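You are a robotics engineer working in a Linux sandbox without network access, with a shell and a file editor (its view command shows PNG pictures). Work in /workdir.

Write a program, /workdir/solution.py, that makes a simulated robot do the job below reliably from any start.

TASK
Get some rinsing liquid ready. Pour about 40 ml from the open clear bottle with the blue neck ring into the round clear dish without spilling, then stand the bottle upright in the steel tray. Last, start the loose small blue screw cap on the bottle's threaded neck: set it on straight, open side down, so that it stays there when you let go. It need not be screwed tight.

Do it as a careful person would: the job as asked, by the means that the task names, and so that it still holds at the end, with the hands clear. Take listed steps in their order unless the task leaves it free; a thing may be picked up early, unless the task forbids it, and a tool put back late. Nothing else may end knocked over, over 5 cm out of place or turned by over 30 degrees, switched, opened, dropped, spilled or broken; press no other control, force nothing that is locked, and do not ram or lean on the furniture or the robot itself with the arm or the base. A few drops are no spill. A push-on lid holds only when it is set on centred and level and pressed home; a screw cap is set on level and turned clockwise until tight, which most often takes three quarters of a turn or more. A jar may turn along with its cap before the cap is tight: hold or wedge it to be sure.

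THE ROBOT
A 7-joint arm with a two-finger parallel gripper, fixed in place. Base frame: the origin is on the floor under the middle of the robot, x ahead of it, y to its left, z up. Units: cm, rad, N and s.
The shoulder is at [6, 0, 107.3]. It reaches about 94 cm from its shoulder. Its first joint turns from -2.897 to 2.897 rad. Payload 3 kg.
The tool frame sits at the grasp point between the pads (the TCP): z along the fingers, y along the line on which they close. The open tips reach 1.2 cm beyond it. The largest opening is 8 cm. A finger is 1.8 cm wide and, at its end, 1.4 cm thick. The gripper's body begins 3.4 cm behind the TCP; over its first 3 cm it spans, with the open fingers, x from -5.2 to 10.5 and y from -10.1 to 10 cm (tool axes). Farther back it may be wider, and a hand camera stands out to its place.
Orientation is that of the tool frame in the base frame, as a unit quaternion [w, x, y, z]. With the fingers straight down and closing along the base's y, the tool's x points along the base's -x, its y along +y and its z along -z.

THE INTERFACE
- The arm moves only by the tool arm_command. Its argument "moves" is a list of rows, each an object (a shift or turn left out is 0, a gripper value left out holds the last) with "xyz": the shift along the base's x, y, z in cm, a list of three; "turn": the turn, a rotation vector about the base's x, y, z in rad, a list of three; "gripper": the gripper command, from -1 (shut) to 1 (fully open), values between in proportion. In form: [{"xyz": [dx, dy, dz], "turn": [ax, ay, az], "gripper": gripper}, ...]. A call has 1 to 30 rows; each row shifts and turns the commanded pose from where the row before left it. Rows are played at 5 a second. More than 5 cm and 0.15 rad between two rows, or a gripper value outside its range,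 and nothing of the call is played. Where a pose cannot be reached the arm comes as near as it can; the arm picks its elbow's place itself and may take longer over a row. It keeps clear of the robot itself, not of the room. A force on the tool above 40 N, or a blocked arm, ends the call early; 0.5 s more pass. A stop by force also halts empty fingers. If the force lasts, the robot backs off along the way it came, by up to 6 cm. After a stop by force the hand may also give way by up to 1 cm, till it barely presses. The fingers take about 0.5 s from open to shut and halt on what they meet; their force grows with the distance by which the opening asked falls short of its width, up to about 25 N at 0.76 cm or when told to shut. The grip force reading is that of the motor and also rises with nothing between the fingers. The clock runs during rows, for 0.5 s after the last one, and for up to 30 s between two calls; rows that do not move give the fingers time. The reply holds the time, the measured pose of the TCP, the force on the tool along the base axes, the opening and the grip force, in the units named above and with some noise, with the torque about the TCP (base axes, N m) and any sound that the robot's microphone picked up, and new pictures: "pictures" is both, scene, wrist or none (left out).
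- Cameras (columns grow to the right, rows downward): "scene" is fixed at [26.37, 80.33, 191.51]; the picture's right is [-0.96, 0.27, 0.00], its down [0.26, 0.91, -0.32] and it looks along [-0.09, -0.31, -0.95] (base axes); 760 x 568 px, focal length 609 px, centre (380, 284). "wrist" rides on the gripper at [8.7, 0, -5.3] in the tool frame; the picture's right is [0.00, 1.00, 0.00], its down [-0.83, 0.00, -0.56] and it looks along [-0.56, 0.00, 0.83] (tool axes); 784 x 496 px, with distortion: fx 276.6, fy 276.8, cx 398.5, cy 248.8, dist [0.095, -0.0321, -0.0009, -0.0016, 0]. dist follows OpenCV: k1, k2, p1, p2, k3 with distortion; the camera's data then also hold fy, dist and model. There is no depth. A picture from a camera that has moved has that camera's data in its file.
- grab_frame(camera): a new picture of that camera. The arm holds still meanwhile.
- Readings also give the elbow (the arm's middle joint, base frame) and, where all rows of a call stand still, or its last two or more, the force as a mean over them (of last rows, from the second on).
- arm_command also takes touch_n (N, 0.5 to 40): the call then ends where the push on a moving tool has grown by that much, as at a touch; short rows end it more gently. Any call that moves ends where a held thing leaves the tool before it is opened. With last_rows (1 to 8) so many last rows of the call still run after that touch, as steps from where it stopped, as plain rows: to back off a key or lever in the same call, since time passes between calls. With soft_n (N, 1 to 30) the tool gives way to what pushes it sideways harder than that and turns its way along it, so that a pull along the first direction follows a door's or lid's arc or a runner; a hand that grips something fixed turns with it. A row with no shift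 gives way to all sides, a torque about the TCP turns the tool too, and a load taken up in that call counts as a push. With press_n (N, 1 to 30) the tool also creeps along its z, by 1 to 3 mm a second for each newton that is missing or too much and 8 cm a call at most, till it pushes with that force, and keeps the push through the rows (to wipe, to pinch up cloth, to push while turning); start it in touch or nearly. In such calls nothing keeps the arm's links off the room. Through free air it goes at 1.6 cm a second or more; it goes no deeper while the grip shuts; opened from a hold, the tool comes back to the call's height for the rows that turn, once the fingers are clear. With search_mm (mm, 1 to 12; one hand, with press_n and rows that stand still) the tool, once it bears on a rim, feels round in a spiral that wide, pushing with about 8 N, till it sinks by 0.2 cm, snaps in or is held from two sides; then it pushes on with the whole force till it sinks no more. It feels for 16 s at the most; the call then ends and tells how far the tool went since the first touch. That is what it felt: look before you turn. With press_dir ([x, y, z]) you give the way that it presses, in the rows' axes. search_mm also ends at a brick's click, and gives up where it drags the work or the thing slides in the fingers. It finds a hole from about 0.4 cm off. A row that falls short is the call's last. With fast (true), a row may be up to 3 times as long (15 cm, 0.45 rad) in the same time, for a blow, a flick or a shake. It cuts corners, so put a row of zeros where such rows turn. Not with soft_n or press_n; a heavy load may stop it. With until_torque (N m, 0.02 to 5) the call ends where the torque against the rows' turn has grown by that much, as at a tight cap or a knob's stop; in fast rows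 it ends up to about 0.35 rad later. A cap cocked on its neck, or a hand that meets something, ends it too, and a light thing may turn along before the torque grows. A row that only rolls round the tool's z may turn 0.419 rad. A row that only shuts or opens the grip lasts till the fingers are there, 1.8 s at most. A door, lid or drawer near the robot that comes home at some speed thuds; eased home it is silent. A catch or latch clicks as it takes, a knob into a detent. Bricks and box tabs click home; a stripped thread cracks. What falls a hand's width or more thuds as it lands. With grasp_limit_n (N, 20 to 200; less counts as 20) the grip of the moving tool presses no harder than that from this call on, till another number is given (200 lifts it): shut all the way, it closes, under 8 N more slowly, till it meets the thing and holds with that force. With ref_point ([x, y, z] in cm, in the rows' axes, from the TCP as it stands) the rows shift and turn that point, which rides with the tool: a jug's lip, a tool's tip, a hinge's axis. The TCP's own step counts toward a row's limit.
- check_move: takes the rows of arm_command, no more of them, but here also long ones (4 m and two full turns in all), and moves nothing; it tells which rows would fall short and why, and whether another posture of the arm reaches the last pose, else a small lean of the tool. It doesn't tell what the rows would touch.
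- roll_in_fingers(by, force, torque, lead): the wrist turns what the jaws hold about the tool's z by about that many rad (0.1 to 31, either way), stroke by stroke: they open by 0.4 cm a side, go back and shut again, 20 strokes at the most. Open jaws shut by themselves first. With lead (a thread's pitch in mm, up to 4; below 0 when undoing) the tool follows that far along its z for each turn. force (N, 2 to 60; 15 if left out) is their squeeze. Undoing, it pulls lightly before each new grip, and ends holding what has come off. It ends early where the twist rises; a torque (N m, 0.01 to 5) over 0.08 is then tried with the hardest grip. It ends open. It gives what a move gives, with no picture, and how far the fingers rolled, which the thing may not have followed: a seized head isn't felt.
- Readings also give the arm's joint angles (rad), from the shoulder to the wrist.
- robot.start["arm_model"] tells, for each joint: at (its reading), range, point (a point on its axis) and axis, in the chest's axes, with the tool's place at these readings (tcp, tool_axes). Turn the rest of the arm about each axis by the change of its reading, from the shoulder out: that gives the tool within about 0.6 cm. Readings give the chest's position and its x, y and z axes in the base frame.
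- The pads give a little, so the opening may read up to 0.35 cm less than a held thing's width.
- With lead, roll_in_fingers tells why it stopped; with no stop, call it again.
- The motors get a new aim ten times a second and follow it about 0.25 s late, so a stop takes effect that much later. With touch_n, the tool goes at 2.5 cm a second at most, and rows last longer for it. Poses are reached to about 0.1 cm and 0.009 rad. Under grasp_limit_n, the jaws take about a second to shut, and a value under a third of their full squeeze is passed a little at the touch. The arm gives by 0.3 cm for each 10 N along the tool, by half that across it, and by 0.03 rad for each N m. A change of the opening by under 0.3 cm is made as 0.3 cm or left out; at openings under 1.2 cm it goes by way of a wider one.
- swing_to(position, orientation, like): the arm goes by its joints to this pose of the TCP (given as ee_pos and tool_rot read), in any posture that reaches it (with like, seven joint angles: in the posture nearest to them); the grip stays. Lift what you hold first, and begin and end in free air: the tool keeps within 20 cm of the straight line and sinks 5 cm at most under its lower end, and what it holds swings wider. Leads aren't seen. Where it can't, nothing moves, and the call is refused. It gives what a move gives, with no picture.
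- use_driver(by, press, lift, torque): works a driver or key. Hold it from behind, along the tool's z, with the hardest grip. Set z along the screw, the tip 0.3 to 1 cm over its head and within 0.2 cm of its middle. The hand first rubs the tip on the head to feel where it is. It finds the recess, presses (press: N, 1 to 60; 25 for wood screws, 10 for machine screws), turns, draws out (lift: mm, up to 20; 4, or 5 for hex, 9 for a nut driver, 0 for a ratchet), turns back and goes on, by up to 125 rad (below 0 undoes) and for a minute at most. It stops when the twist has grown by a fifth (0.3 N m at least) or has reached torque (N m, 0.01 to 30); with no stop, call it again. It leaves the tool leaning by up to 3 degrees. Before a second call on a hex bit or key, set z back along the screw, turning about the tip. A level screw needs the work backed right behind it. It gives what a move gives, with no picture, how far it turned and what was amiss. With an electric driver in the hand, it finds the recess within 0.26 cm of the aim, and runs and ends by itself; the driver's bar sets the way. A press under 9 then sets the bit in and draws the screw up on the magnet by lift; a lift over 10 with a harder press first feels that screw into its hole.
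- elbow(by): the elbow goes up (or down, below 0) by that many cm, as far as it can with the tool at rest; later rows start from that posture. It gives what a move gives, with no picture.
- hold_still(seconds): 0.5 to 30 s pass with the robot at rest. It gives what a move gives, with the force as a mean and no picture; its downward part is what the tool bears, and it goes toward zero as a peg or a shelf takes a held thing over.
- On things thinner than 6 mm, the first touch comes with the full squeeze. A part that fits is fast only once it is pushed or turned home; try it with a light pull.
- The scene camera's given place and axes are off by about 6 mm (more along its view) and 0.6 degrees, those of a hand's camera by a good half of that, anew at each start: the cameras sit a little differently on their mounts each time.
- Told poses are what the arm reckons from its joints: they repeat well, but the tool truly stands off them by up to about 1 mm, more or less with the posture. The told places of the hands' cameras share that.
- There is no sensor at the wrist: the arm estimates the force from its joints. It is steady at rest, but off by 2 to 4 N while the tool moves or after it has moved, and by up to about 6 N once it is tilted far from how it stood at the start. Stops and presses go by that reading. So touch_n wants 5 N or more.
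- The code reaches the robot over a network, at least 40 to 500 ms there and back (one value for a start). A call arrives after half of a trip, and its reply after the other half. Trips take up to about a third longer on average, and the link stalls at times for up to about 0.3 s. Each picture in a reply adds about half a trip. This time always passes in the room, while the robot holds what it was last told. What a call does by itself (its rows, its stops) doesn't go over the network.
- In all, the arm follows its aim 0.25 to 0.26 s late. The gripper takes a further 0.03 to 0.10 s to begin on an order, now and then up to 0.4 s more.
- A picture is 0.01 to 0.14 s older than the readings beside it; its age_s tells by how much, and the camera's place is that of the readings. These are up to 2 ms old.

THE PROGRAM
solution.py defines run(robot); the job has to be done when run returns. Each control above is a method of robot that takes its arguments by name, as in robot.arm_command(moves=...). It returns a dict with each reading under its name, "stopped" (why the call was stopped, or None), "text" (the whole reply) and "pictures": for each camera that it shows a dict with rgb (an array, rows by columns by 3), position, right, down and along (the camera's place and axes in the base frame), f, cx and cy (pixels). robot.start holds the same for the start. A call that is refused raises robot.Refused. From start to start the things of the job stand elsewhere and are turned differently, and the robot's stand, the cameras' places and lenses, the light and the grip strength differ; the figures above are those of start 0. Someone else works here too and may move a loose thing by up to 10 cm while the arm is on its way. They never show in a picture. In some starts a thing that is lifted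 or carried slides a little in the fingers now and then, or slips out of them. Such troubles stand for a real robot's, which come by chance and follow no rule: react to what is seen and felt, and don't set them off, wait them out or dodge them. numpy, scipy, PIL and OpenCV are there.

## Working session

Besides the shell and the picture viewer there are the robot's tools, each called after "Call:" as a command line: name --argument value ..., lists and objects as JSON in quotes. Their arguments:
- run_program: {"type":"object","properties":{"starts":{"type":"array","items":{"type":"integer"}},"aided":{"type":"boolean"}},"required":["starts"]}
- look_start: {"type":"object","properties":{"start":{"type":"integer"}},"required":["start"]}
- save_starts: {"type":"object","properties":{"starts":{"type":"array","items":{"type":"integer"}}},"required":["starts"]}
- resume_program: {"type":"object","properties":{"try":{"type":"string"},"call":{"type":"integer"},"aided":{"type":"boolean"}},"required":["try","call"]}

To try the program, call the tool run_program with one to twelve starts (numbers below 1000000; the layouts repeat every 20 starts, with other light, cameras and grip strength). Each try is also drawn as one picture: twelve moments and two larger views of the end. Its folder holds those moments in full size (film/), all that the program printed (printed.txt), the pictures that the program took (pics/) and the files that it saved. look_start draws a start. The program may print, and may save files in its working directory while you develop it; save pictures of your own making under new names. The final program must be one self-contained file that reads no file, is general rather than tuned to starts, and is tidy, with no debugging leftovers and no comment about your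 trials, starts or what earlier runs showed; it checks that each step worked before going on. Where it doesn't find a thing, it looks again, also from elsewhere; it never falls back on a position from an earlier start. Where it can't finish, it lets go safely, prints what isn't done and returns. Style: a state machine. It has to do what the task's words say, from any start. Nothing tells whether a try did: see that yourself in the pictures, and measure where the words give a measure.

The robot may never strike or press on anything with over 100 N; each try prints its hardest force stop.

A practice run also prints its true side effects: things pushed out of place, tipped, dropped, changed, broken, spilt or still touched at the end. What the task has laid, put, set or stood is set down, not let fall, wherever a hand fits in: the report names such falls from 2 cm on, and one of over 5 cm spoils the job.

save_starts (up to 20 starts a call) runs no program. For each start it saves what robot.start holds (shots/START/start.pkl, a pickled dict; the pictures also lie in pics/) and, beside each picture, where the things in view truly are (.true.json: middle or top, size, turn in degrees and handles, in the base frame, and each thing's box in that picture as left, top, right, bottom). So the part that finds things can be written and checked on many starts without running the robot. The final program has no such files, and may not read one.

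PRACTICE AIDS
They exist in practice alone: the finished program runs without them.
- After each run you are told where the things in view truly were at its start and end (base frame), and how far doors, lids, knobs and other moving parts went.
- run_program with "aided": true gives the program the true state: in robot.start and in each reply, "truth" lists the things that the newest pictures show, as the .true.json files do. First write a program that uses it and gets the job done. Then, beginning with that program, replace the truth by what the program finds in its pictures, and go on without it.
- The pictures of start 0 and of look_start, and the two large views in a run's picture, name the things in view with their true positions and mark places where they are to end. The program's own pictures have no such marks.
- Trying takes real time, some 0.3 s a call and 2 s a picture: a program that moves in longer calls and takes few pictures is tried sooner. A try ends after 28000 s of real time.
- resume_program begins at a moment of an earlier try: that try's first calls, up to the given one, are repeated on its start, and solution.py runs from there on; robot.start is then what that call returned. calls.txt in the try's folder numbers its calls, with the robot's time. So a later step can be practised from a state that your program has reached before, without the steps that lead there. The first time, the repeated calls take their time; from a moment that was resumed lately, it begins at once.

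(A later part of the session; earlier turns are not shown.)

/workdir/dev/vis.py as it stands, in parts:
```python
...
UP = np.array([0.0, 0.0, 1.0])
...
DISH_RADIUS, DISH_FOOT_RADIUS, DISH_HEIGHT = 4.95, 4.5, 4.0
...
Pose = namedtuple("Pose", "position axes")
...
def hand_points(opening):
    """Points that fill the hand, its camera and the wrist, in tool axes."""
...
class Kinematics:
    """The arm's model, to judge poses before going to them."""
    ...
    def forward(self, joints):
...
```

```bash
cd /workdir/dev; cat p4_arm.py; cat rd.py mos.py doses.py
```

```text
# ---------------------------------------------------------------- the arm

# The robot's own camera mast, and postures that lead from behind it over the shoulder to the front.
MAST = np.array([-16.3, 17.5, 0.0])
OVER_THE_TOP = np.array([[1.5, -0.9, 0.5, 0.6, 0.0, 2.6, 0.5],
                         [1.0, -0.6, -0.6, 0.9, 0.0, 2.2, 0.0],
                         [0.8, -0.2, 0.0, 1.8, 0.0, 1.5, 0.0]])


class Trouble(Exception):
    """A step did not work out as planned; lost names a thing that has to be searched for."""

    def __init__(self, message, lost=None):
        super().__init__(message)
        self.lost = lost


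def facing(azimuth, pitch=0.0):
    """Tool axes with the fingers toward azimuth, pitched down, the camera on top or in front."""
    ahead = heading(azimuth)
    x = np.sin(pitch) * ahead + np.cos(pitch) * UP
    z = np.cos(pitch) * ahead - np.sin(pitch) * UP
    return np.c_[x, np.cross(z, x), z]


def between(start, end, share):
    return Pose(start.position + share * (end.position - start.position),
                turn(share * turn_between(start.axes, end.axes)) @ start.axes)


def filled_box(*spans):
    grids = np.meshgrid(*(np.linspace(low, high, int((high - low) / 1.3) + 2) for low, high in spans))
    return np.stack(grids, -1).reshape(-1, 3)


def hand_points(opening):
    """Points that fill the hand, its camera and the wrist, in tool axes."""
    half = opening / 2
    parts = [filled_box((-3.1, 3.1), (-10.2, 10.2), (-13.5, -6.0)),
             filled_box((-2.3, 2.3), (-10.2, 10.2), (-6.0, -3.4)),
             filled_box((-5.2, -3.0), (-2.0, 2.0), (-10.5, -5.0)),
             filled_box((3.0, 10.8), (-1.6, 1.6), (-11.0, -3.4)),
             filled_box((-3.5, 3.5), (-9.0, -3.0), (-16.5, -10.5))]
    parts += [circle(4.6, z, 16) for z in np.arange(-30.0, -9.0, 2.0)]
    for side in (np.array([1, 1, 1]), np.array([1, -1, 1])):
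        parts += [side * filled_box((-0.9, 0.9), (half, half + 1.5), (-1.0, 1.2)),
                  side * filled_box((-0.9, 0.9), (half + 0.8, half + 2.8), (-3.4, -1.8))]
    return np.vstack(parts)


def clearance(points, name, thing):
    """The least distance from points to a thing that stands on the bench."""
    offset = points - thing.foot
    if name == "tray":
        beyond = np.abs((offset @ turn(UP * thing.yaw))[:, :2]) - TRAY_HALF
        aside, height = np.linalg.norm(np.maximum(beyond, 0), axis=1) + np.minimum(beyond.max(1), 0), TRAY_HEIGHT
    else:
        radius, height = {"bottle": (BOTTLE_RADIUS, BOTTLE_HEIGHT), "cap": (CAP_RADIUS, CAP_HEIGHT),
                          "dish": (DISH_RADIUS, DISH_HEIGHT)}[name]
        aside = np.hypot(offset[:, 0], offset[:, 1]) - radius
    above = offset[:, 2] - height
    return float((np.hypot(np.maximum(aside, 0), np.maximum(above, 0))
                  + np.minimum(np.maximum(aside, above), 0)).min())


class Kinematics:
    """The arm's model, to judge poses before going to them."""

    def __init__(self, start):
        model, chest = start["arm_model"], np.array(start["chest position"])
        self.rest, self.range = np.array(model["at"]), np.array(model["range"])
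        self.points, self.tcp = chest + model["point"], chest + model["tcp"]
        self.tool = np.array(model["tool_axes"]).T
        self.joint_axes = unit(np.array(model["axis"]))
        self.shoulder = self.points[0]

    def forward(self, joints):
        steps = turn(self.joint_axes * (joints - self.rest)[:, None])
        rotation, shift, points, axes = np.eye(3), np.zeros(3), [], []
        for point, axis, step in zip(self.points, self.joint_axes, steps):
            points.append(rotation @ point + shift)
            axes.append(rotation @ axis)
            shift = shift + rotation @ (point - step @ point)
            rotation = rotation @ step
        return Pose(rotation @ self.tcp + shift, rotation @ self.tool), np.array(points), np.array(axes)

    def solve(self, pose, joints):
        """Joint angles near the given ones that reach pose, or None."""
        for _ in range(30):
            now, points, axes = self.forward(joints)
            error = np.r_[(pose.position - now.position) / 30, turn_between(now.axes, pose.axes)]
            if np.linalg.norm(error) < 2e-3:
                return joints
            jacobian = np.vstack([np.cross(axes, now.position - points).T / 30, axes.T])
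            step = jacobian.T @ np.linalg.solve(jacobian @ jacobian.T + 1e-3 * np.eye(6), error)
            joints = np.clip(joints + step * min(1.0, 0.3 / np.abs(step).max()), *self.range.T)
        return None

    def margin(self, joints):
        """How far a posture is from joint limits, a stretched elbow, the bench and the mast, in rad."""
        elbow, wrist = self.forward(joints)[1][3:5]
        beside_mast = min(flat_distance(point, MAST) for point in np.linspace(elbow, wrist, 5))
        return min((joints - self.range[:, 0]).min(), (self.range[:, 1] - joints).min(),
                   joints[3] - 0.5, (wrist[2] - BENCH_Z - 8.0) / 8.0, (beside_mast - 9.0) / 12.0)

    def behind_mast(self, joints):
        elbow, wrist = self.forward(joints)[1][3:5]
        return wrist[1] > MAST[1] and np.interp(MAST[1], [elbow[1], wrist[1]], [elbow[0], wrist[0]]) < MAST[0] + 8.0

    def follow(self, poses, joints):
        """The least margin on the way through poses, and the last posture."""
        least = np.inf
        for pose in poses:
            joints = self.solve(pose, joints)
            if joints is None:
                return -np.inf, None
            least = min(least, self.margin(joints))
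        return least, joints

    def posture_for(self, pose):
        """An elbow-up posture with the plain wrist that reaches pose, or None."""
        outward = bearing(pose.position - self.shoulder)
        azimuth = bearing(np.cross(UP, pose.axes[:, 1]))
        pitch = np.arctan2(-pose.axes[2, 2], pose.axes[2, 0])
        aside = (azimuth - outward + np.pi) % (2 * np.pi) - np.pi
        level = max(0.0, 1 - pitch / (np.pi / 2))
        side = 1.0 if aside > 0.8 * (1 - level) else -1.0
        roll = level * side * 0.6 + (1 - level) * (side * np.pi - aside)
        return self.solve(pose, np.array([outward - 0.25 * side * level, 0.45, 0.0, 1.9,
                                          1.55 * side * level, 1.0, roll]))


class Arm:
    """Smooth moves on top of the robot's rows, and its newest readings."""

    def __init__(self, robot):
        self.robot = robot
        self.reply = robot.start
        self.aim = self.pose

    @property
    def pose(self):
        w, x, y, z = self.reply["tool_rot"]
        return Pose(np.array(self.reply["ee_pos"], float), Rotation.from_quat([x, y, z, w]).as_matrix())

    @property
    def joints(self):
        return np.array(self.reply["joint angles"], float)

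    @property
    def opening(self):
        return self.reply["gripper_width"]

    def _take(self, reply):
        """Keeps a reply; tells whether the tool is where it was sent."""
        self.reply = reply
        arrived = (not reply["stopped"] and np.linalg.norm(self.pose.position - self.aim.position) < 0.7
                   and np.linalg.norm(turn_between(self.pose.axes, self.aim.axes)) < 0.04)
        if not arrived:
            self.aim = self.pose
        return arrived

    @staticmethod
    def rows(start, poses):
        return [{"xyz": (b.position - a.position).tolist(), "turn": turn_between(a.axes, b.axes).tolist()}
                for a, b in zip([start] + poses, poses)]

    def play(self, poses, gripper=None, **options):
        """Goes through poses, one a row; False if the tool stopped short."""
        for first in range(0, len(poses), 30):
            part = poses[first:first + 30]
            rows = self.rows(self.aim, part)
            if gripper is not None:
                rows[0]["gripper"] = gripper
            self.aim = part[-1]
            if not self._take(self.robot.arm_command(moves=rows, pictures="none", **options)):
                return False
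        return True

    def eased(self, waypoints, speed, spin):
        """Rows along waypoints that start and end gently; speed in cm/s and spin in rad/s at most."""
        poses = [self.aim] + list(waypoints)
        times = np.r_[0, np.cumsum([max(np.linalg.norm(b.position - a.position) / speed,
                                        np.linalg.norm(turn_between(a.axes, b.axes)) / spin, 1e-6)
                                    for a, b in zip(poses, poses[1:])])]
        rows = 5 * times[-1]
        calls = int(np.ceil(rows / 26))
        count = int(np.ceil(rows / calls)) + (3 if rows > 1 else 0) if calls == 1 else 30
        pace = np.minimum(np.minimum(np.arange(1, count + 1), np.arange(count, 0, -1)), 4)
        progress = np.cumsum(np.tile(pace, calls)) / (pace.sum() * calls) * times[-1]
        legs = np.clip(np.searchsorted(times, progress) - 1, 0, len(poses) - 2)
        return [between(poses[k], poses[k + 1], (t - times[k]) / (times[k + 1] - times[k]))
                for k, t in zip(legs, progress)]

    def go(self, *waypoints, speed=18.0, spin=0.65, **options):
        if not self.play(self.eased(waypoints, speed, spin), **options):
            raise Trouble("the arm stopped short: %s" % (self.reply["stopped"] or "out of reach"))

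    def swing(self, pose, joints):
        x, y, z, w = Rotation.from_matrix(pose.axes).as_quat()
        reply = self.robot.swing_to(position=pose.position.tolist(), orientation=[w, x, y, z],
                                    like=joints.tolist())
        self.aim = pose
        if not self._take(reply):
            raise Trouble("the swing stopped short")

    def grip(self, opening, **options):
        rows = [{"gripper": float(np.clip(opening / 4 - 1, -1, 1))}, {}, {}]
        self._take(self.robot.arm_command(moves=rows, pictures="none", **options))

    def wait(self, seconds):
        self._take(self.robot.hold_still(seconds=seconds))

    def picture(self, camera):
        reply = self.robot.grab_frame(camera=camera)
        self.reply = {**self.reply, **reply}
        return reply["pictures"][camera]


import pickle,sys
L=pickle.load(open(f'/workdir/runs/{sys.argv[1]}/log.pkl','rb'))
for i in eval(sys.argv[2]):
    l=L[i]
    tr=[(t['centre'],t.get('tilt')) for t in l.get('truth',[]) if t['name']==(sys.argv[3] if len(sys.argv)>3 else 'alcohol bottle') and 'centre' in t]
    if 'ee_pos' in l: print(i,l['tag'],l['time_s'],l['ee_pos'],l['ft_force'],l['wrist_torque'],l['gripper_width'],l['gripper_force'],l['stopped'],len(l.get('kw',{}).get('moves',[])),tr)
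    else: print(i,l['tag'],tr)
import pickle,sys,cv2,numpy as np
def mosaic(ims,cols,out,labels=None,scale=1):
    ims=[cv2.resize(np.ascontiguousarray(i),None,fx=scale,fy=scale,interpolation=cv2.INTER_CUBIC if scale>1 else cv2.INTER_AREA) for i in ims]
    h=max(i.shape[0] for i in ims); w=max(i.shape[1] for i in ims)
    T=[]
    for k,i in enumerate(ims):
        if i.ndim==2: i=np.dstack([i]*3)
        t=np.zeros((h,w,3),np.uint8); t[:i.shape[0],:i.shape[1]]=i
        if labels: cv2.putText(t,str(labels[k]),(4,16),0,0.55,(255,255,0),2)
        T.append(t)
    while len(T)%cols: T.append(T[0]*0)
    cv2.imwrite(out,np.vstack([np.hstack(T[i:i+cols]) for i in range(0,len(T),cols)])[:,:,::-1])
if __name__=='__main__':
    L=pickle.load(open(f'/workdir/runs/{sys.argv[1]}/log.pkl','rb'))
    idx=[int(x) for x in sys.argv[3].split(',')]
    cols=int(sys.argv[4]); sc=float(sys.argv[5])
    crop=[int(x) for x in sys.argv[6].split(',')] if len(sys.argv)>6 else (0,0,9999,9999)
    mosaic([L[i]['pictures'][sys.argv[2]]['rgb'][crop[1]:crop[3],crop[0]:crop[2]] for i in idx],cols,'/workdir/pics/v.png',[f"{i} {L[i]['tag']}" for i in idx],sc)
import pickle,sys,glob,numpy as np
from vis import *
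def doses(run):
    L=pickle.load(open(run+'/log.pkl','rb')); out=[]
    st=None; cur=None; grip=0; last_level=None
    for i,l in enumerate(L):
        if 'state' in l:
            st=l['state']
            if st['tag']=='grasp_bottle' and st['carrying']: grip+=1
        if st is None or st['held'] is None: continue
        if 'tool_rot' in l and st['carrying']=='bottle':
            w,x,y,z=l['tool_rot']; R=Rotation.from_quat([x,y,z,w]).as_matrix()
            tilt=np.degrees(np.arccos(min(1,(R@st['held'][1])[2,2])))
            if tilt>80:
                if cur is None: cur=dict(run=run.split('/')[-1],i=i,t0=l['time_s'],before=st['level'],grip=grip,first=tilt,ts=[])
                cur['tilt']=tilt; cur['ts'].append(l['time_s'])
            elif cur is not None and 't1' not in cur:
                cur['t1']=l['time_s']-0.2*len(l['kw']['moves'])-0.5
        if cur is not None and 't1' in cur and 'state' in l and st['level']!=cur['before']:
            cur['after']=st['level']; cur['regrip']=grip!=cur['grip']; out.append(cur); cur=None
    return out
if __name__=='__main__':
    D=[]
    for r in sorted(glob.glob('/workdir/runs/*')):
        if int(r.split('/')[-1][:3])>=int(sys.argv[1]):
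            try: D+=doses(r)
            except FileNotFoundError: pass
    for d in D: print(d['run'],d['i'],'grip',d['grip'],'first %.2f tilt %.2f'%(d['first'],d['tilt']),'set %.1f T %.1f'%(d['ts'][1]-d['t0'],d['t1']-d['t0']),'%.2f -> %.2f'%(d['before'],d['after']),'regrip' if d['regrip'] else '')
    pickle.dump(D,open('doses.pkl','wb'))
```

```bash
cd /workdir/runs; ls 019_start4 019_start4/film; grep -v "see " 019_start4/full.txt | tail -80
```

```text
019_start4:
calls.txt
film
film.png
full.txt
log.pkl
pics
printed.txt
solution.py

019_start4/film:
00_0s.png
01_18s.png
02_39s.png
03_56s.png
04_73s.png
05_93s.png
06_123s.png
07_148s.png
08_179s.png
09_210s.png
10_264s.png
11_303s.png
    DOSE tilt 85.86 from 6.28 got 5.62 bias 0.86
89 s: judge_amount
  37.0 ml poured so far
89 s: pour
    bottle in hand [-8.068 -0.053  0.023] held [-8.058  0.006  0.005] across 0.006 all 0.007 5.42 37.0 93.1
    bottle in hand [-8.061 -0.054  0.015] held [-8.058  0.006  0.005] across 0.004 all 0.015 5.42 37.0 96.6
    bottle in hand [-8.058 -0.053  0.012] held [-8.058  0.006  0.005] across 0.005 all 0.020 5.42 36.9 98.0
    bottle in hand [-8.061 -0.053  0.015] held [-8.058  0.006  0.005] across 0.005 all 0.016 5.42 37.0 99.3
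    bottle in hand [-8.057 -0.054  0.012] held [-8.058  0.006  0.005] across 0.003 all 0.020 5.42 36.7 100.7
    bottle in hand [-8.06  -0.052  0.015] held [-8.058  0.006  0.005] across 0.006 all 0.017 5.42 36.8 102.0
    bottle in hand [-8.063 -0.051  0.026] held [-8.058  0.006  0.005] across 0.009 all 0.010 5.42 36.9 108.1
    level 5.42 clear 0.81
    DOSE tilt 86.07 from 5.62 got 5.42 bias 0.74
108 s: judge_amount
  41.2 ml poured so far
108 s: stand_bottle
    bottle in hand [-8.065 -0.051  0.027] held [-8.058  0.006  0.005] across 0.008 all 0.009 5.42 36.8 109.1
    bottle in hand [-8.066 -0.053  0.029] held [-8.058  0.006  0.005] across 0.007 all 0.007 5.42 36.3 112.0
    bottle in hand [-8.063 -0.055  0.024] held [-8.058  0.006  0.005] across 0.005 all 0.008 5.42 37.0 114.9
    lowered to [-0.147  0.023  0.03 ]
    level 5.48 clear 0.93
    STANDING poured 39.9
125 s: check_tray
    in tray at [-1.615  0.057  0.565]
128 s: view_cap
    cap plan [0.474 1.553 1.571]
131 s: grasp_cap
137 s: view_cap
    cap plan [0.474 1.555 1.571]
141 s: grasp_cap
146 s: view_cap
    cap plan [0.474 1.554 1.571]
149 s: grasp_cap
156 s: view_cap
    cap plan [0.474 1.555 1.571]
159 s: grasp_cap
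166 s: view_cap
    cap plan [0.474 1.555 1.571]
170 s: grasp_cap
176 s: view_cap
    cap plan [0.474 1.555 1.571]
180 s: grasp_cap
186 s: view_cap
    cap plan [0.474 1.555 1.571]
190 s: grasp_cap
197 s: view_cap
    cap plan [0.474 1.555 1.571]
200 s: grasp_cap
207 s: view_cap
    cap plan [0.474 1.555 1.571]
210 s: grasp_cap
  trouble: the cap is not in the fingers as it was
219 s: recover
    cap plan [0.474 1.555 1.571]
    lowered to [-0.025 -0.02  -0.06 ]
233 s: view_cap
    cap plan [0.474 1.555 1.571]
234 s: grasp_cap
240 s: view_cap
    cap plan [0.474 1.556 1.571]
244 s: grasp_cap
250 s: view_cap
    cap plan [0.474 1.555 1.571]
254 s: grasp_cap
260 s: view_cap
    cap plan [0.474 1.556 1.571]
264 s: grasp_cap
270 s: view_cap
    cap plan [0.474 1.555 1.571]
274 s: grasp_cap
280 s: view_cap
    cap plan [0.474 1.556 1.571]
284 s: grasp_cap
290 s: view_cap
    cap plan [0.474 1.556 1.571]
294 s: grasp_cap
300 s: give_up
done: pour 40 ml into the dish
done: stand the bottle in the tray
NOT done: start the cap on the neck
```

```bash
cd /workdir/dev; python3 rd.py 019_start9 "range(0,22)" "rinsing dish" | cut -c1-250; head -40 ../runs/019_start9/full.txt
```

```text
0 start 0.0 [48.46, -5.61, 125.51] [0.0, 0.0, 0.0] [0.0, 0.0, 0.0] 8.02 0.1 None 0 [([64.3, 24.9, 88.0], 0)]
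1 grab_frame:survey [([64.3, 24.9, 88.0], 0)]
2 arm_command:view_bottle 5.1 [48.46, -5.63, 125.51] [0.2, -0.1, 0.1] [0.0, 0.01, 0.01] 8.02 0.1 None 3 [([64.3, 24.9, 88.0], 0)]
3 swing_to:view_bottle 7.9 [76.2, 22.87, 115.94] [-1.4, 0.0, -1.5] [-0.24, -0.3, 0.18] 8.02 0.0 None 0 [([64.3, 24.9, 88.0], 0)]
4 grab_frame:view_bottle [([64.3, 24.9, 88.0], 0)]
5 arm_command:view_bottle 10.4 [78.27, 16.94, 104.09] [-0.2, 1.1, -1.3] [-0.21, 0.01, 0.01] 8.02 0.1 None 7 [([64.3, 24.9, 88.0], 0)]
6 grab_frame:view_bottle [([64.3, 24.9, 88.0], 0)]
7 arm_command:view_bottle 14.1 [77.07, 15.03, 103.75] [-1.0, 0.5, -0.1] [-0.18, 0.02, -0.14] 8.02 0.0 None 13 [([64.3, 24.9, 88.0], 0)]
8 grab_frame:view_bottle [([64.3, 24.9, 88.0], 0)]
9 arm_command:grasp_bottle 19.3 [74.92, 23.32, 98.62] [-2.0, -0.9, -1.4] [-0.33, -0.32, 0.21] 8.02 0.0 None 17 [([64.3, 24.9, 88.0], 0)]
10 grab_frame:grasp_bottle [([64.3, 24.9, 88.0], 0)]
11 arm_command:grasp_bottle 21.8 [76.76, 19.17, 94.86] [0.0, -0.1, -1.0] [-0.3, -0.19, 0.11] 8.02 0.0 None 7 [([64.3, 24.9, 88.0], 0)]
12 grab_frame:grasp_bottle [([64.3, 24.9, 88.0], 0)]
13 arm_command:grasp_bottle 24.2 [78.54, 15.1, 93.93] [-1.2, 0.1, -1.6] [-0.39, -0.22, 0.13] 8.02 0.1 None 6 [([65.7, 22.8, 88.0], 0)]
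14 grab_frame:grasp_bottle [([65.7, 22.8, 88.0], 0)]
15 arm_command:grasp_bottle 26.1 [78.54, 15.12, 94.06] [-1.1, 0.5, -1.2] [-0.33, -0.2, 0.11] 8.02 0.2 None 1 [([65.7, 22.8, 88.0], 0)]
16 arm_command:grasp_bottle 27.6 [78.55, 15.14, 94.08] [-0.4, 0.5, -0.6] [-0.4, -0.18, 0.11] 5.47 35.5 None 3 [([65.7, 22.8, 88.0], 0)]
17 grab_frame:grasp_bottle [([65.7, 22.8, 88.0], 0)]
18 arm_command:pour 30.1 [78.53, 15.15, 98.78] [-0.5, -0.4, -2.9] [-0.21, -0.16, 0.12] 5.47 35.9 None 6 [([65.7, 22.8, 88.0], 0)]
19 grab_frame:pour [([65.7, 22.8, 88.0], 0)]
20 arm_command:pour 33.0 [70.71, 20.43, 98.82] [0.8, -1.2, -3.2] [-0.28, -0.36, 0.0] 5.47 35.9 None 9 [([65.7, 22.8, 88.0], 0)]
21 grab_frame:pour [([65.7, 22.8, 88.0], 0)]
0 s: survey
    see bottle [78.896 16.407 86.   ] score 1.00 err [0.296 1.207 0.   ] [0. 0. 0. 0. 0. 0.]
    see cap [47.559 37.977 86.   ] score 1.00 err [0.159 0.477 0.   ] 
    see dish [64.783 25.779 86.   ] score 0.70 err [0.483 0.879 0.   ] 
    see tray [40.921 54.463 86.   ] score 1.00 err [-0.079  0.163  0.   ] 
0 s: view_bottle
    side -1.0 [0.38, 0.44, 0.5]
    side 1.0 [0.5, 0.49, 0.48]
    see bottle [79.03  15.113 86.   ] score 0.87 err [ 0.43  -0.087  0.   ] [0. 0. 0. 0. 0. 0.]
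    see bottle [79.026 15.134 86.177] score 1.00 err [ 0.426 -0.066  0.177] [-0.  0. -0. -0.  0. -0.]
    see bottle [79.032 15.146 85.806] score 1.00 err [ 0.432 -0.054 -0.194] [-0.     0.001 -0.002 -0.002 -0.001 -0.   ]
    see bottle [78.536 15.132 85.766] score 1.00 err [-0.064 -0.068 -0.234] [ 0.429  0.146 -0.007 -0.004  0.001 -0.002]
    see dish [64.343 24.72  86.   ] score 0.57 err [ 0.043 -0.18   0.   ] 
14 s: grasp_bottle
    see bottle [78.551 15.12  85.958] score 1.00 err [-0.049 -0.08  -0.042] [ 0.466  0.126 -0.211 -0.004 -0.     0.   ]
    level 7.28 clear 0.98
    see bottle [78.555 15.104 86.006] score 1.00 err [-0.045 -0.096  0.006] [ 0.504  0.144 -0.273 -0.002 -0.002  0.001]
    level 7.32 clear 0.98
   ** MOVED dish (array([64.3, 24.9, 88. ]), 12) -> [65.7 22.8 88. ] call 13 tilt 0
    see bottle [78.551 15.103 86.007] score 1.00 err [-0.049 -0.097  0.007] [ 0.494  0.156 -0.274 -0.001 -0.001  0.001]
    level 7.30 clear 0.90
    bottle in hand [-8.053  0.109  0.031] held [-8.073  0.014  0.034] across 0.000 all 0.000 5.47 35.5 27.6
    level 7.28 clear 0.89
28 s: judge_amount
  0.0 ml poured so far
28 s: pour
    bottle in hand [-8.032  0.108  0.006] held [-8.073  0.014  0.034] across 0.005 all 0.032 5.47 35.9 30.1
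    bottle in hand [-8.06   0.112  0.041] held [-8.073  0.014  0.034] across 0.004 all 0.012 5.47 35.9 33.0
    bottle in hand [-8.048  0.107  0.026] held [-8.073  0.014  0.034] across 0.003 all 0.008 5.47 35.5 35.9
    bottle in hand [-8.045  0.105  0.018] held [-8.073  0.014  0.034] across 0.005 all 0.016 5.47 35.2 38.8
    bottle in hand [-8.05   0.106  0.019] held [-8.073  0.014  0.034] across 0.006 all 0.013 5.47 34.9 42.7
    see dish [64.507 24.917 86.   ] score 0.33 err [-1.193  2.117  0.   ] 
    see dish [65.669 22.739 86.007] score 0.67 err [-0.031 -0.061  0.007] 
47 s: pour
    bottle in hand [-8.045  0.102  0.015] held [-8.073  0.014  0.034] across 0.008 all 0.019 5.47 35.5 47.7
    bottle in hand [-8.042  0.101  0.012] held [-8.073  0.014  0.034] across 0.009 all 0.024 5.47 35.3 49.9
    bottle in hand [-8.046  0.102  0.012] held [-8.073  0.014  0.034] across 0.009 all 0.022 5.47 35.9 53.7
    see dish [65.685 22.715 86.007] score 0.90 err [-0.015 -0.085  0.007] 
    bottle in hand [-8.045  0.103  0.008] held [-8.073  0.014  0.034] across 0.009 all 0.025 5.47 35.1 57.6
    bottle in hand [-8.047  0.104  0.008] held [-8.073  0.014  0.034] across 0.009 all 0.024 5.47 35.4 59.4
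```

```bash
cd /workdir/runs; ls 019_start9/film; cat 019_start9/printed.txt; head -20 019_start9/calls.txt; grep -h "MOVED" */full.txt | head -40; grep -l "MOVED" */full.txt
```

```text
00_0s.png
01_14s.png
02_24s.png
03_43s.png
04_54s.png
05_71s.png
06_84s.png
07_102s.png
08_118s.png
09_144s.png
10_161s.png
11_181s.png
** MOVED dish (array([64.3, 24.9, 88. ]), 12) -> [65.7 22.8 88. ] call 13 tilt 0
DOSE tilt 84.16 from 7.30 got 6.08 bias 0.07
DOSE tilt 85.43 from 6.08 got 5.62 bias 0.49
DOSE tilt 85.79 from 5.62 got 5.50 bias 0.68
STANDING poured 37.0
try [0. 0.] [ 0.004  0.04  -0.634] [-2.0, 0.6, -0.3]
cap on neck [ 0.027  0.085 -0.154] Sighting(foot=array([ 41.005,  54.513, 100.221]), yaw=None, score=np.float64(0.9305555555555556))
done: start the cap on the neck
1 0.2 s grab_frame
2 5.1 s arm_command
3 7.9 s swing_to
4 8.1 s grab_frame
5 10.4 s arm_command
6 10.6 s grab_frame
7 14.1 s arm_command
8 14.3 s grab_frame
9 19.3 s arm_command
10 19.5 s grab_frame
11 21.8 s arm_command
12 22.0 s grab_frame
13 24.2 s arm_command
14 24.4 s grab_frame
15 26.1 s arm_command
16 27.6 s arm_command
17 27.9 s grab_frame
18 30.1 s arm_command
19 30.3 s grab_frame
20 33.0 s arm_command
   ** MOVED bottle (array([ 0.9, 65. , 93.8]), 158) -> [ 1.1 65.2 93.8] call 159 tilt 1
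   ** MOVED bottle (array([ 4.3, 61.2, 93.8]), 95) -> [ 4.  61.2 93.8] call 96 tilt 1
   ** MOVED dish (array([64.3, 24.9, 88. ]), 12) -> [65.7 22.8 88. ] call 13 tilt 0
012_start5/full.txt
019_start10/full.txt
019_start9/full.txt
```

```bash
cd /workdir/runs; grep -n "see cap" 019_start4/full.txt | head -50; cd ../dev; python3 - <<'E'
import pickle
L=pickle.load(open('/workdir/runs/019_start4/log.pkl','rb'))
print([(i,l['tag']) for i,l in enumerate(L) if 'cap' in l['tag'] and 'grab' in l['tag']][:12])
E
```

```text
5:    see cap [ 7.783 61.304 86.   ] score 1.00 err [0.783 1.304 0.   ] 
17:    see cap [ 6.946 59.889 86.   ] score 0.60 err [-0.054 -0.111  0.   ] 
19:    see cap [ 7.066 60.076 86.   ] score 0.83 err [0.066 0.076 0.   ] 
29:    see cap [ 6.871 59.865 86.042] score 0.62 err [-0.129 -0.135  0.042] 
32:    see cap [ 6.969 59.967 86.042] score 0.83 err [-0.031 -0.033  0.042] 
91:    see cap [ 7.045 59.869 86.042] score 0.83 err [ 0.045 -0.131  0.042] 
95:    see cap [ 6.949 59.78  86.042] score 0.62 err [-0.051 -0.22   0.042] 
97:    see cap [ 6.907 59.135 86.042] score 0.56 err [-0.093 -0.865  0.042] 
98:    see cap [ 6.974 60.065 86.042] score 0.54 err [-0.026  0.065  0.042] 
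99:    see cap [ 6.935 60.093 86.042] score 0.44 err [-0.065  0.093  0.042] 
102:    see cap [ 7.01  59.744 86.042] score 0.65 err [ 0.01  -0.256  0.042] 
104:    see cap [ 6.896 59.135 86.042] score 0.56 err [-0.104 -0.865  0.042] 
105:    see cap [ 6.968 60.045 86.042] score 0.47 err [-0.032  0.045  0.042] 
108:    see cap [ 6.945 59.793 86.042] score 0.67 err [-0.055 -0.207  0.042] 
110:    see cap [ 6.935 59.126 86.042] score 0.56 err [-0.065 -0.874  0.042] 
111:    see cap [ 6.936 60.049 86.042] score 0.54 err [-0.064  0.049  0.042] 
112:    see cap [ 6.963 60.054 86.042] score 0.36 err [-0.037  0.054  0.042] 
115:    see cap [ 6.948 59.792 86.042] score 0.69 err [-0.052 -0.208  0.042] 
117:    see cap [ 6.941 59.151 86.042] score 0.56 err [-0.059 -0.849  0.042] 
118:    see cap [ 6.95  60.029 86.042] score 0.57 err [-0.05   0.029  0.042] 
119:    see cap [ 6.943 60.03  86.042] score 0.40 err [-0.057  0.03   0.042] 
122:    see cap [ 6.931 59.793 86.042] score 0.71 err [-0.069 -0.207  0.042] 
124:    see cap [ 6.904 59.134 86.042] score 0.54 err [-0.096 -0.866  0.042] 
125:    see cap [ 6.964 60.045 86.042] score 0.67 err [-0.036  0.045  0.042] 
126:    see cap [ 6.97  60.06  86.042] score 0.39 err [-0.03   0.06   0.042] 
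129:    see cap [ 6.931 59.763 86.042] score 0.62 err [-0.069 -0.237  0.042] 
131:    see cap [ 6.932 59.131 86.042] score 0.54 err [-0.068 -0.869  0.042] 
132:    see cap [ 6.957 60.043 86.042] score 0.58 err [-0.043  0.043  0.042] 
133:    see cap [ 6.958 60.094 86.042] score 0.44 err [-0.042  0.094  0.042] 
136:    see cap [ 6.944 59.769 86.042] score 0.72 err [-0.056 -0.231  0.042] 
138:    see cap [ 6.935 59.128 86.042] score 0.54 err [-0.065 -0.872  0.042] 
139:    see cap [ 6.963 60.036 86.042] score 0.56 err [-0.037  0.036  0.042] 
140:    see cap [ 6.959 60.032 86.042] score 0.49 err [-0.041  0.032  0.042] 
143:    see cap [ 6.955 59.791 86.042] score 0.67 err [-0.045 -0.209  0.042] 
145:    see cap [ 6.923 59.137 86.042] score 0.51 err [-0.077 -0.863  0.042] 
146:    see cap [ 6.966 60.057 86.042] score 0.61 err [-0.034  0.057  0.042] 
147:    see cap [ 6.953 60.055 86.042] score 0.43 err [-0.047  0.055  0.042] 
150:    see cap [ 6.947 59.769 86.042] score 0.64 err [-0.053 -0.231  0.042] 
152:    see cap [ 6.866 59.123 86.042] score 0.50 err [-0.134 -0.877  0.042] 
153:    see cap [ 6.949 60.038 86.042] score 0.57 err [-0.051  0.038  0.042] 
154:    see cap [ 6.961 60.055 86.042] score 0.50 err [-0.039  0.055  0.042] 
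161:    see cap [ 6.896 59.768 86.042] score 0.65 err [-0.004 -0.232  0.042] 
163:    see cap [ 6.827 59.16  86.042] score 0.54 err [-0.073 -0.84   0.042] 
164:    see cap [ 6.884 60.053 86.042] score 0.62 err [-0.016  0.053  0.042] 
165:    see cap [ 6.883 60.068 86.042] score 0.44 err [-0.017  0.068  0.042] 
168:    see cap [ 6.923 59.766 86.042] score 0.71 err [ 0.023 -0.234  0.042] 
170:    see cap [ 6.828 59.137 86.042] score 0.51 err [-0.072 -0.863  0.042] 
171:    see cap [ 6.907 60.042 86.042] score 0.60 err [0.007 0.042 0.042] 
172:    see cap [ 6.876 60.065 86.042] score 0.44 err [-0.024  0.065  0.042] 
175:    see cap [ 6.895 59.754 86.042] score 0.71 err [-0.005 -0.246  0.042] 
[(98, 'grab_frame:view_cap'), (100, 'grab_frame:grasp_cap'), (102, 'grab_frame:grasp_cap'), (104, 'grab_frame:grasp_cap'), (107, 'grab_frame:view_cap'), (109, 'grab_frame:grasp_cap'), (111, 'grab_frame:grasp_cap'), (114, 'grab_frame:view_cap'), (116, 'grab_frame:grasp_cap'), (118, 'grab_frame:grasp_cap'), (120, 'grab_frame:grasp_cap'), (123, 'grab_frame:view_cap')]
```

```bash
cd /workdir/dev; python3 mos.py 019_start4 wrist 98,100,102,104 2 1
```

```text
(no output)
```

View /workdir/pics/v.png

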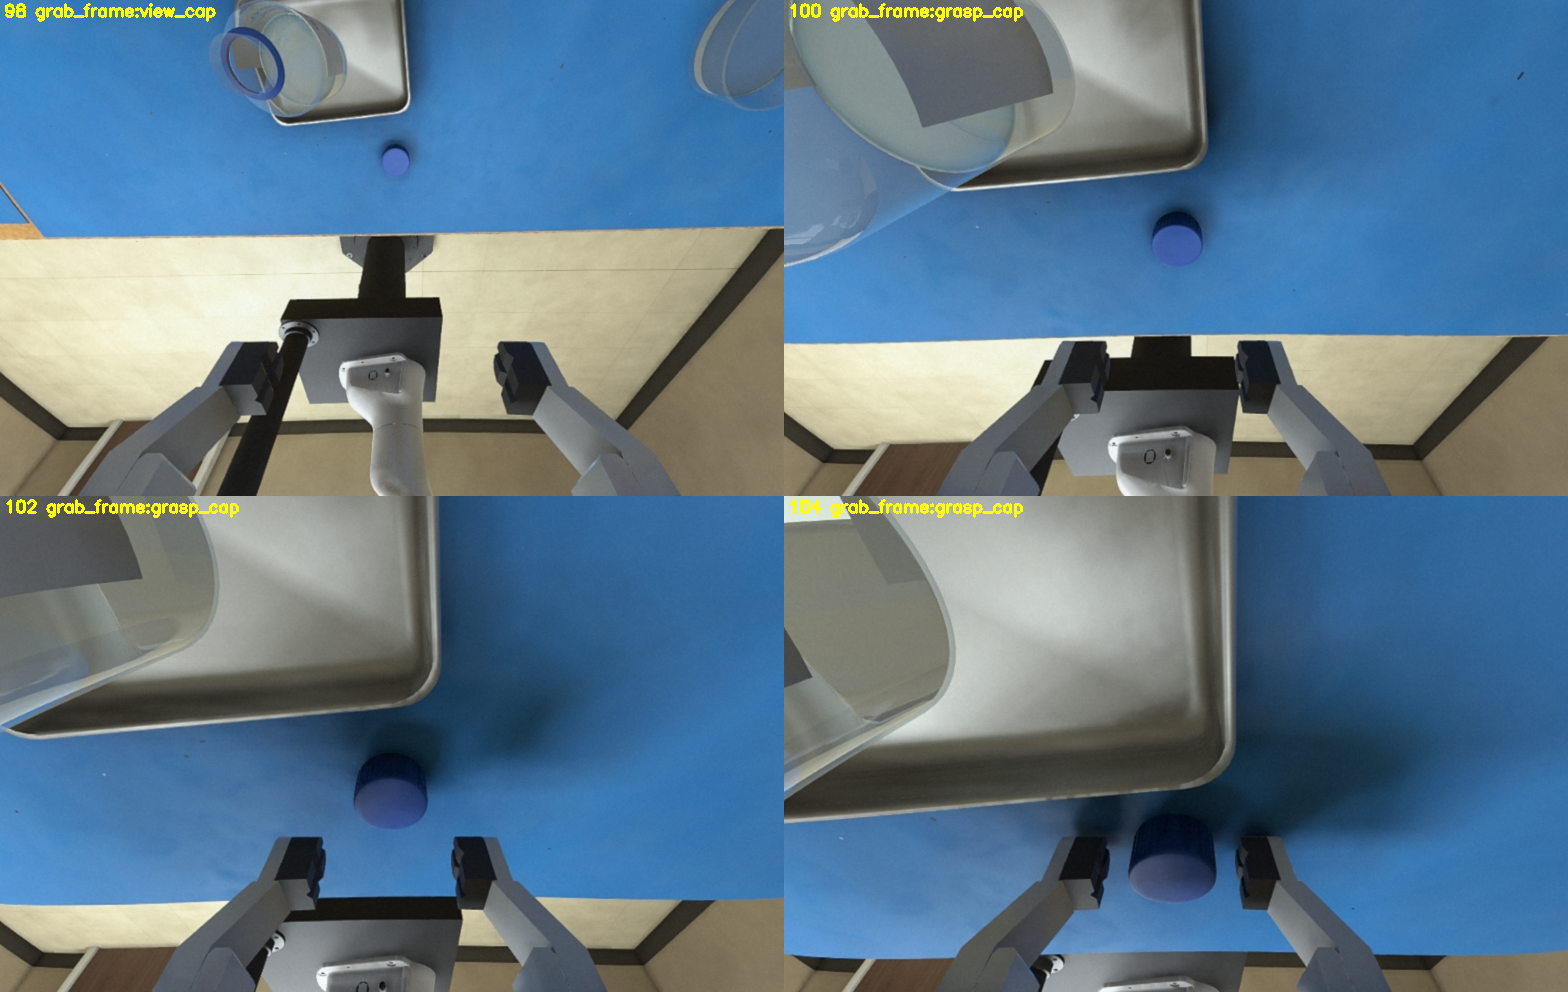

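View /workdir/runs/019_start9/film/02_24s.png

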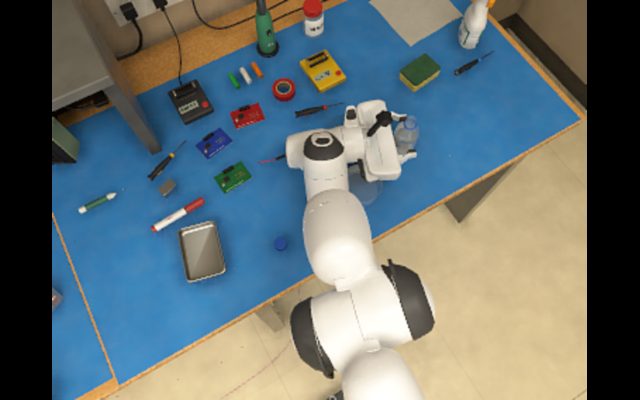

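```bash
cd /workdir/dev; cat > t20.py <<'E'
import pickle,numpy as np
from vis import *
np.set_printoptions(precision=2,suppress=True,linewidth=170)
L=pickle.load(open('/workdir/runs/019_start9/log.pkl','rb'))
def pose(l):
    w,x,y,z=l['tool_rot']; return Pose(np.array(l['ee_pos']),Rotation.from_quat([x,y,z,w]).as_matrix())
K=Kinematics(L[0])
for i in (9,11,13):
    p=pose(L[i]); hp=hand_points(8.0)
    for d in ([64.3,24.9,86],[65.7,22.8,86]):
        pts=p.position+hp@p.axes.T
        off=pts-np.array(d); aside=np.hypot(off[:,0],off[:,1])-DISH_RADIUS; above=off[:,2]-4
        c=np.hypot(np.maximum(aside,0),np.maximum(above,0))+np.minimum(np.maximum(aside,above),0)
        print(i,d,'clear',c.min(),'at',hp[c.argmin()],'dish rim centre in tool',(np.array(d)+4*UP-p.position)@p.axes)
    print('   joints',np.array(L[i]['joint angles']), 'pts',K.forward(np.array(L[i]['joint angles']))[1][3:])
print(L[13]['text'])
E
python3 t20.py; python3 mos.py 019_start9 wrist 10,12,14,17 2 1
```

```text
9 [64.3, 24.9, 86] clear 4.042182159512603 at [-5.2  2.  -6.1] dish rim centre in tool [-8.62  9.09 -5.71]
9 [65.7, 22.8, 86] clear 3.9305870285362006 at [-5.2  2.  -5. ] dish rim centre in tool [-8.62  8.65 -3.22]
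   joints [ 0.77  0.97 -0.23  1.22 -1.29  1.66 -0.97] pts [[ 29.27  19.98 118.53]
 [ 60.    39.35 103.59]
 [ 60.    39.35 103.59]
 [ 70.93  32.44  98.64]]
11 [64.3, 24.9, 86] clear 1.7600000000000051 at [ -3.1    5.1  -12.25] dish rim centre in tool [ -4.86   9.11 -10.25]
11 [65.7, 22.8, 86] clear 1.746092951494945 at [-5.2  2.  -8.3] dish rim centre in tool [-4.86  8.67 -7.76]
   joints [ 0.72  1.01 -0.24  1.24 -1.3   1.58 -0.92] pts [[ 30.72  18.88 117.26]
 [ 62.03  35.37 100.22]
 [ 62.03  35.37 100.22]
 [ 72.71  28.37  94.86]]
13 [64.3, 24.9, 86] clear 0.8300000000000125 at [ -3.1   5.1 -13.5] dish rim centre in tool [ -3.93   9.11 -14.69]
13 [65.7, 22.8, 86] clear 0.8262388783883248 at [ -3.25   3.25 -12.  ] dish rim centre in tool [ -3.93   8.67 -12.2 ]
   joints [ 0.67  1.02 -0.27  1.26 -1.32  1.51 -0.9 ] pts [[ 31.74  17.5  117.18]
 [ 63.93  31.39  99.46]
 [ 63.93  31.39  99.46]
 [ 74.52  24.36  93.97]]
time_s: 24.2
ee_pos: [78.54, 15.1, 93.93]
tool_rot: [0.387, 0.592, -0.387, 0.592]
ft_force: [-1.2, 0.1, -1.6]
wrist_torque: [-0.39, -0.22, 0.13]
gripper_width: 8.02
gripper_force: 0.1
joint angles: [0.667, 1.016, -0.267, 1.264, -1.325, 1.513, -0.897]
elbow: [31.8, 17.49, 117.21]
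joints allow a turn about the tool's z of: [2.967, -2.618]
the forearm leant on something, up to 4 N
chest position: [0.0, 0.0, 107.3]
chest axes: [[1.0, -0.0001, 0.0], [0.0001, 1.0, 0.0], [0.0, 0.0, 1.0]]
```

View /workdir/runs/019_start9/film.png

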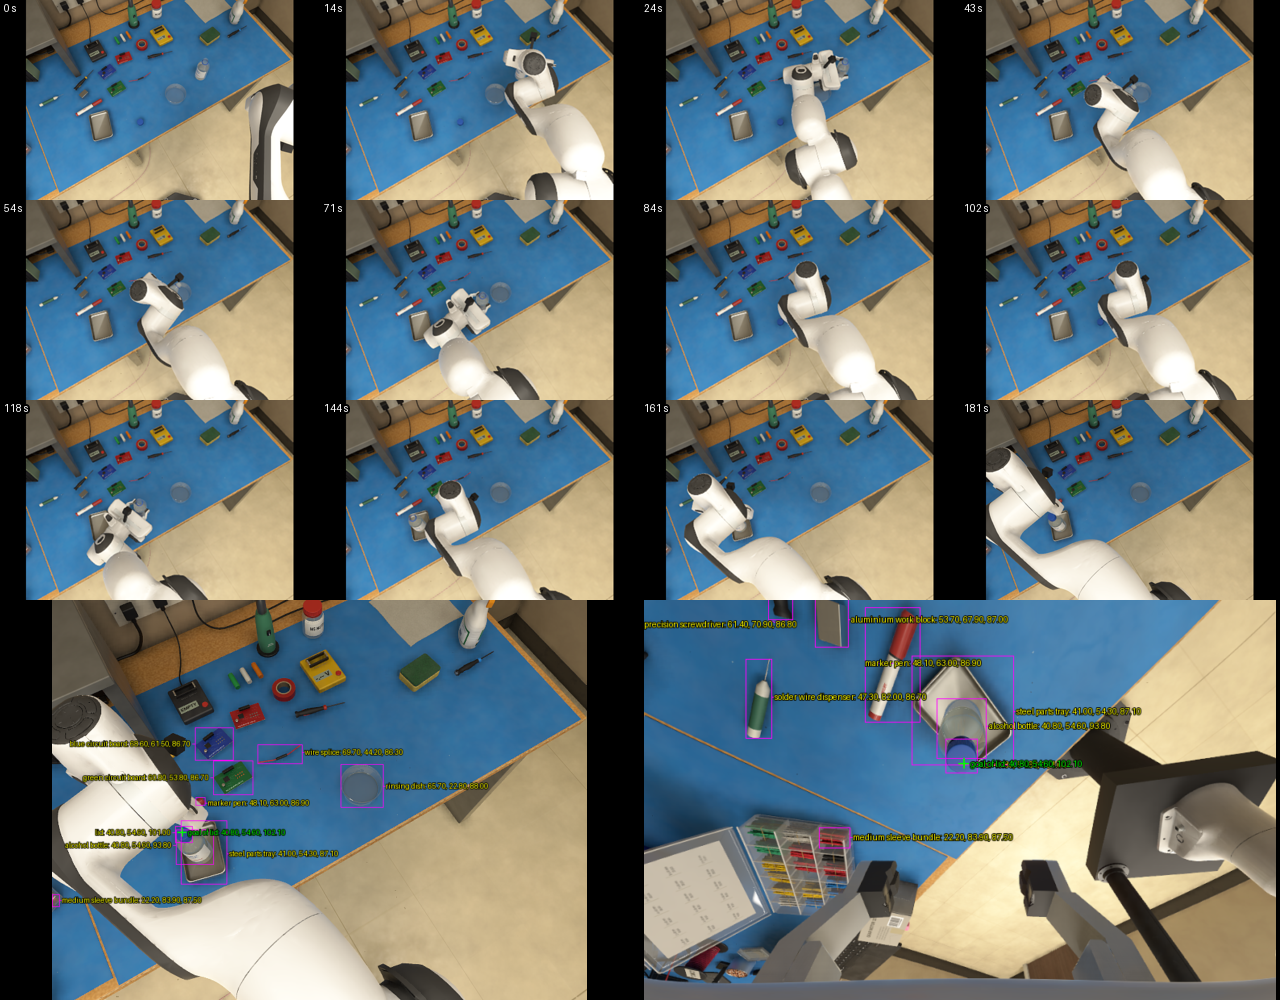

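```bash
cd /workdir/dev; cat > t21.py <<'E'
import pickle,glob,numpy as np,collections,re
c=collections.Counter()
for r in sorted(glob.glob('/workdir/runs/*/log.pkl')):
    if int(r.split('/')[-2][:3])<12: continue
    L=pickle.load(open(r,'rb'))
    for i,l in enumerate(L):
        for s in l.get('text','').split('\n'):
            k=re.sub(r'[-\d.]+','#',s)[:70]
            if ':' in s and s.split(':')[0] in ('time_s','ee_pos','tool_rot','ft_force','wrist_torque','gripper_width','gripper_force','joint angles','elbow','chest position','chest axes'): continue
            c[k]+=1
            if 'leant' in s or 'touch' in s and 'stopped' not in s: print(r.split('/')[-2],i,l['tag'],s,l.get('joint angles'))
for k,v in c.most_common(): print(v,k)
E
python3 t21.py; find / -iname "*panda*" -o -iname "*fr3*" -o -iname "*franka*" 2>/dev/null | grep -v proc | head
```

```text
019_start9 13 arm_command:grasp_bottle the forearm leant on something, up to 4 N [0.667, 1.016, -0.267, 1.264, -1.325, 1.513, -0.897]
1212 joints allow a turn about the tool's z of: [#, #]
961 taken
331 mean force: [#, #, #]
72 stopped in row #: the force on the tool changed by as much as was aske
1 the forearm leant on something, up to # N
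```

```bash
cd /workdir/dev; cat > t22.py <<'E'
import pickle,glob,numpy as np
from vis import *
np.set_printoptions(precision=2,suppress=True,linewidth=170)
for r in sorted(glob.glob('/workdir/runs/*/log.pkl')):
    if int(r.split('/')[-2][:3])<17: continue
    L=pickle.load(open(r,'rb')); K=Kinematics(L[0]); best=(999,)
    for i,l in enumerate(L):
        if 'joint angles' in l:
            j=np.array(l['joint angles']); p,pts,ax=K.forward(j)
            for s in (1,):
                c=pts[5]+7.5*ax[5]*s
                if c[2]-6<best[0]: best=(c[2]-6,i,l['tag'],j,pts[5],ax[5],pts[3])
    g=[np.array(l['joint angles']) for l in L if l['tag']=='arm_command:grasp_bottle']
    print(r.split('/')[-2],'j5',g[-1][4] if g else None,best)
print(K.range, K.joint_axes, K.rest)
print(K.forward(np.array([0,0.4,0,1.9,0,1.0,0]))[1:])
E
python3 t22.py; cat t19.py
```

```text
019_start0 j5 -1.73 (np.float64(88.50964375844055), 24, 'arm_command:grasp_bottle', array([ 1.75,  1.  , -0.35,  1.3 , -1.57,  1.13, -0.82]), array([ 8.88, 65.42, 99.99]), array([ 0.21, -0.65, -0.73]), array([  3.22,  30.84, 117.72]))
019_start10 j5 -1.822 (np.float64(91.73060813676328), 22, 'arm_command:pour', array([ 1.12,  0.76,  0.23,  1.63, -1.82,  1.54, -0.78]), array([ 22.17,  57.9 , 103.  ]), array([-0.06, -0.71, -0.7 ]), array([ 16.36,  25.65, 124.65]))
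019_start11 j5 1.761 (np.float64(99.49792276556195), 13, 'arm_command:grasp_bottle', array([0.63, 0.67, 0.15, 1.84, 1.76, 1.32, 0.6 ]), array([ 46.28,  37.95, 101.27]), array([0.74, 0.36, 0.56]), array([ 26.24,  16.2 , 127.12]))
019_start12 j5 -1.735 (np.float64(90.03488643457777), 91, 'arm_command:grasp_bottle', array([ 1.67,  0.79, -0.18,  1.63, -1.73,  1.27, -0.68]), array([  8.63,  59.73, 100.76]), array([ 0.22, -0.74, -0.63]), array([  4.75,  28.16, 123.8 ]))
019_start14 j5 -1.819 (np.float64(92.60543330814839), 99, 'arm_command:stand_bottle', array([ 0.82,  0.47,  0.51,  2.26, -1.91,  1.65, -0.5 ]), array([ 17.72,  43.25, 102.22]), array([-0.02, -0.88, -0.48]), array([ 17.26,  17.89, 132.2 ]))
019_start16 j5 -1.803 (np.float64(90.98253306092901), 103, 'arm_command:grasp_bottle', array([ 1.58,  0.64, -0.04,  1.89, -1.8 ,  1.38, -0.59]), array([  7.61,  54.36, 101.16]), array([ 0.22, -0.8 , -0.56]), array([  6.2 ,  25.47, 127.73]))
019_start3 j5 -1.827 (np.float64(91.67847907504564), 13, 'arm_command:grasp_bottle', array([ 0.53,  0.54,  0.08,  2.07, -1.83,  1.47, -0.53]), array([ 46.82,  28.63, 101.45]), array([-0.55, -0.67, -0.5 ]), array([ 25.62,  12.44, 130.28]))
019_start4 j5 -2.559 (np.float64(92.51792414751984), 83, 'arm_command:stand_bottle', array([ 1.65,  0.69, -0.1 ,  1.71, -1.64,  1.42, -0.73]), array([  6.27,  58.39, 103.5 ]), array([ 0.11, -0.74, -0.66]), array([  4.78,  26.48, 126.34]))
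019_start6 j5 -1.833 (np.float64(91.67290740307979), 156, 'arm_command:pour', array([ 0.53,  0.77,  0.05,  1.58, -1.73,  1.47, -0.78]), array([ 57.22,  33.01, 102.96]), array([-0.52, -0.49, -0.7 ]), array([ 29.86,  14.53, 124.23]))
019_start7 j5 -1.84 (np.float64(90.99304333623553), 293, 'arm_command:stand_bottle', array([ 1.47,  0.67,  0.3 ,  1.85, -2.08,  1.42, -0.64]), array([ -2.83,  54.45, 101.49]), array([ 0.48, -0.64, -0.6 ]), array([  6.08,  26.01, 127.05]))
019_start8 j5 -1.84 (np.float64(92.04935336785789), 16, 'arm_command:grasp_bottle', array([ 1.38,  0.51,  0.14,  2.12, -1.84,  1.5 , -0.52]), array([  8.52,  48.6 , 101.77]), array([ 0.18, -0.85, -0.5 ]), array([  9.01,  22.31, 130.95]))
019_start9 j5 -1.325 (np.float64(87.59358137442766), 13, 'arm_command:grasp_bottle', array([ 0.67,  1.02, -0.27,  1.26, -1.32,  1.51, -0.9 ]), array([63.93, 31.39, 99.46]), array([-0.57, -0.25, -0.78]), array([ 31.74,  17.5 , 117.18]))
[[-2.86  2.86]
 [-1.73  1.73]
 [-2.86  2.86]
 [ 0.1   3.04]
 [-2.86  2.86]
 [-0.58  3.12]
 [-3.65  2.08]] [[ 0.    0.    1.  ]
 [ 0.05  1.    0.  ]
 [-0.39  0.02  0.92]
 [ 0.11  0.99  0.02]
 [ 0.99 -0.11 -0.04]
 [ 0.11  0.99 -0.  ]
 [-0.   -0.   -1.  ]] [-0.05 -0.4  -0.06  2.01 -0.03  1.53 -0.11]
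(array([[  6.  ,   0.  , 107.3 ],
       [  6.  ,   0.  , 107.3 ],
       [ 18.31,   0.  , 136.4 ],
       [ 25.9 ,   0.  , 133.19],
       [ 60.04,   0.  , 113.75],
       [ 60.04,   0.  , 113.75],
       [ 67.04,   0.  , 101.8 ]]), array([[ 0.  ,  0.  ,  1.  ],
       [-0.  ,  1.  ,  0.  ],
       [ 0.39,  0.  ,  0.92],
       [-0.  ,  1.  ,  0.  ],
       [ 0.75,  0.  , -0.67],
       [-0.  ,  1.  , -0.  ],
       [-0.16, -0.  , -0.99]]))
import pickle,sys,numpy as np,io,contextlib,time
sys.path.insert(0,'..')
from solution import *
np.set_printoptions(precision=2,suppress=True,linewidth=170)
class R:
    class Refused(Exception): pass
    def __init__(s,st): s.start=st
    def grab_frame(s,camera): return {'pictures':s.start['pictures']}
for k in range(20):
    st=pickle.load(open(f'../shots/{k}/start.pkl','rb'))
    j=Job(R(st))
    with contextlib.redirect_stdout(io.StringIO()):
        j.look_for_missing(View(st['pictures']['scene']),j.bench,REACH)
        if len(j.things)<4: print(k,'missing',file=sys.stderr); continue
        side=j.plan_side()
        b=j.things['bottle'].foot; t=j.place_in_tray(); d=j.things['dish'].foot
        P=[j.plan_grip(side,b),j.plan_pour(side),j.plan_grip(side,t)]
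        j.things['bottle']=Sighting(t,None,1)
        az,pitch=j.plan_cap()
    print(k,j.model.behind_mast(j.arm.joints),side,b[:2],d[:2],t[:2],j.things['cap'].foot[:2],[(round(float(m),2),int(np.degrees(a-j.outward(p)))) for (m,a),p in zip(P,(b,d,t))],int(np.degrees(az-j.outward(j.things['cap'].foot))),int(np.degrees(pitch)))
print([k for k in range(60) if (lambda st:Kinematics(st).behind_mast(np.array(st['joint angles'])))(pickle.load(open(f'../shots/{k}/start.pkl','rb')))])
```

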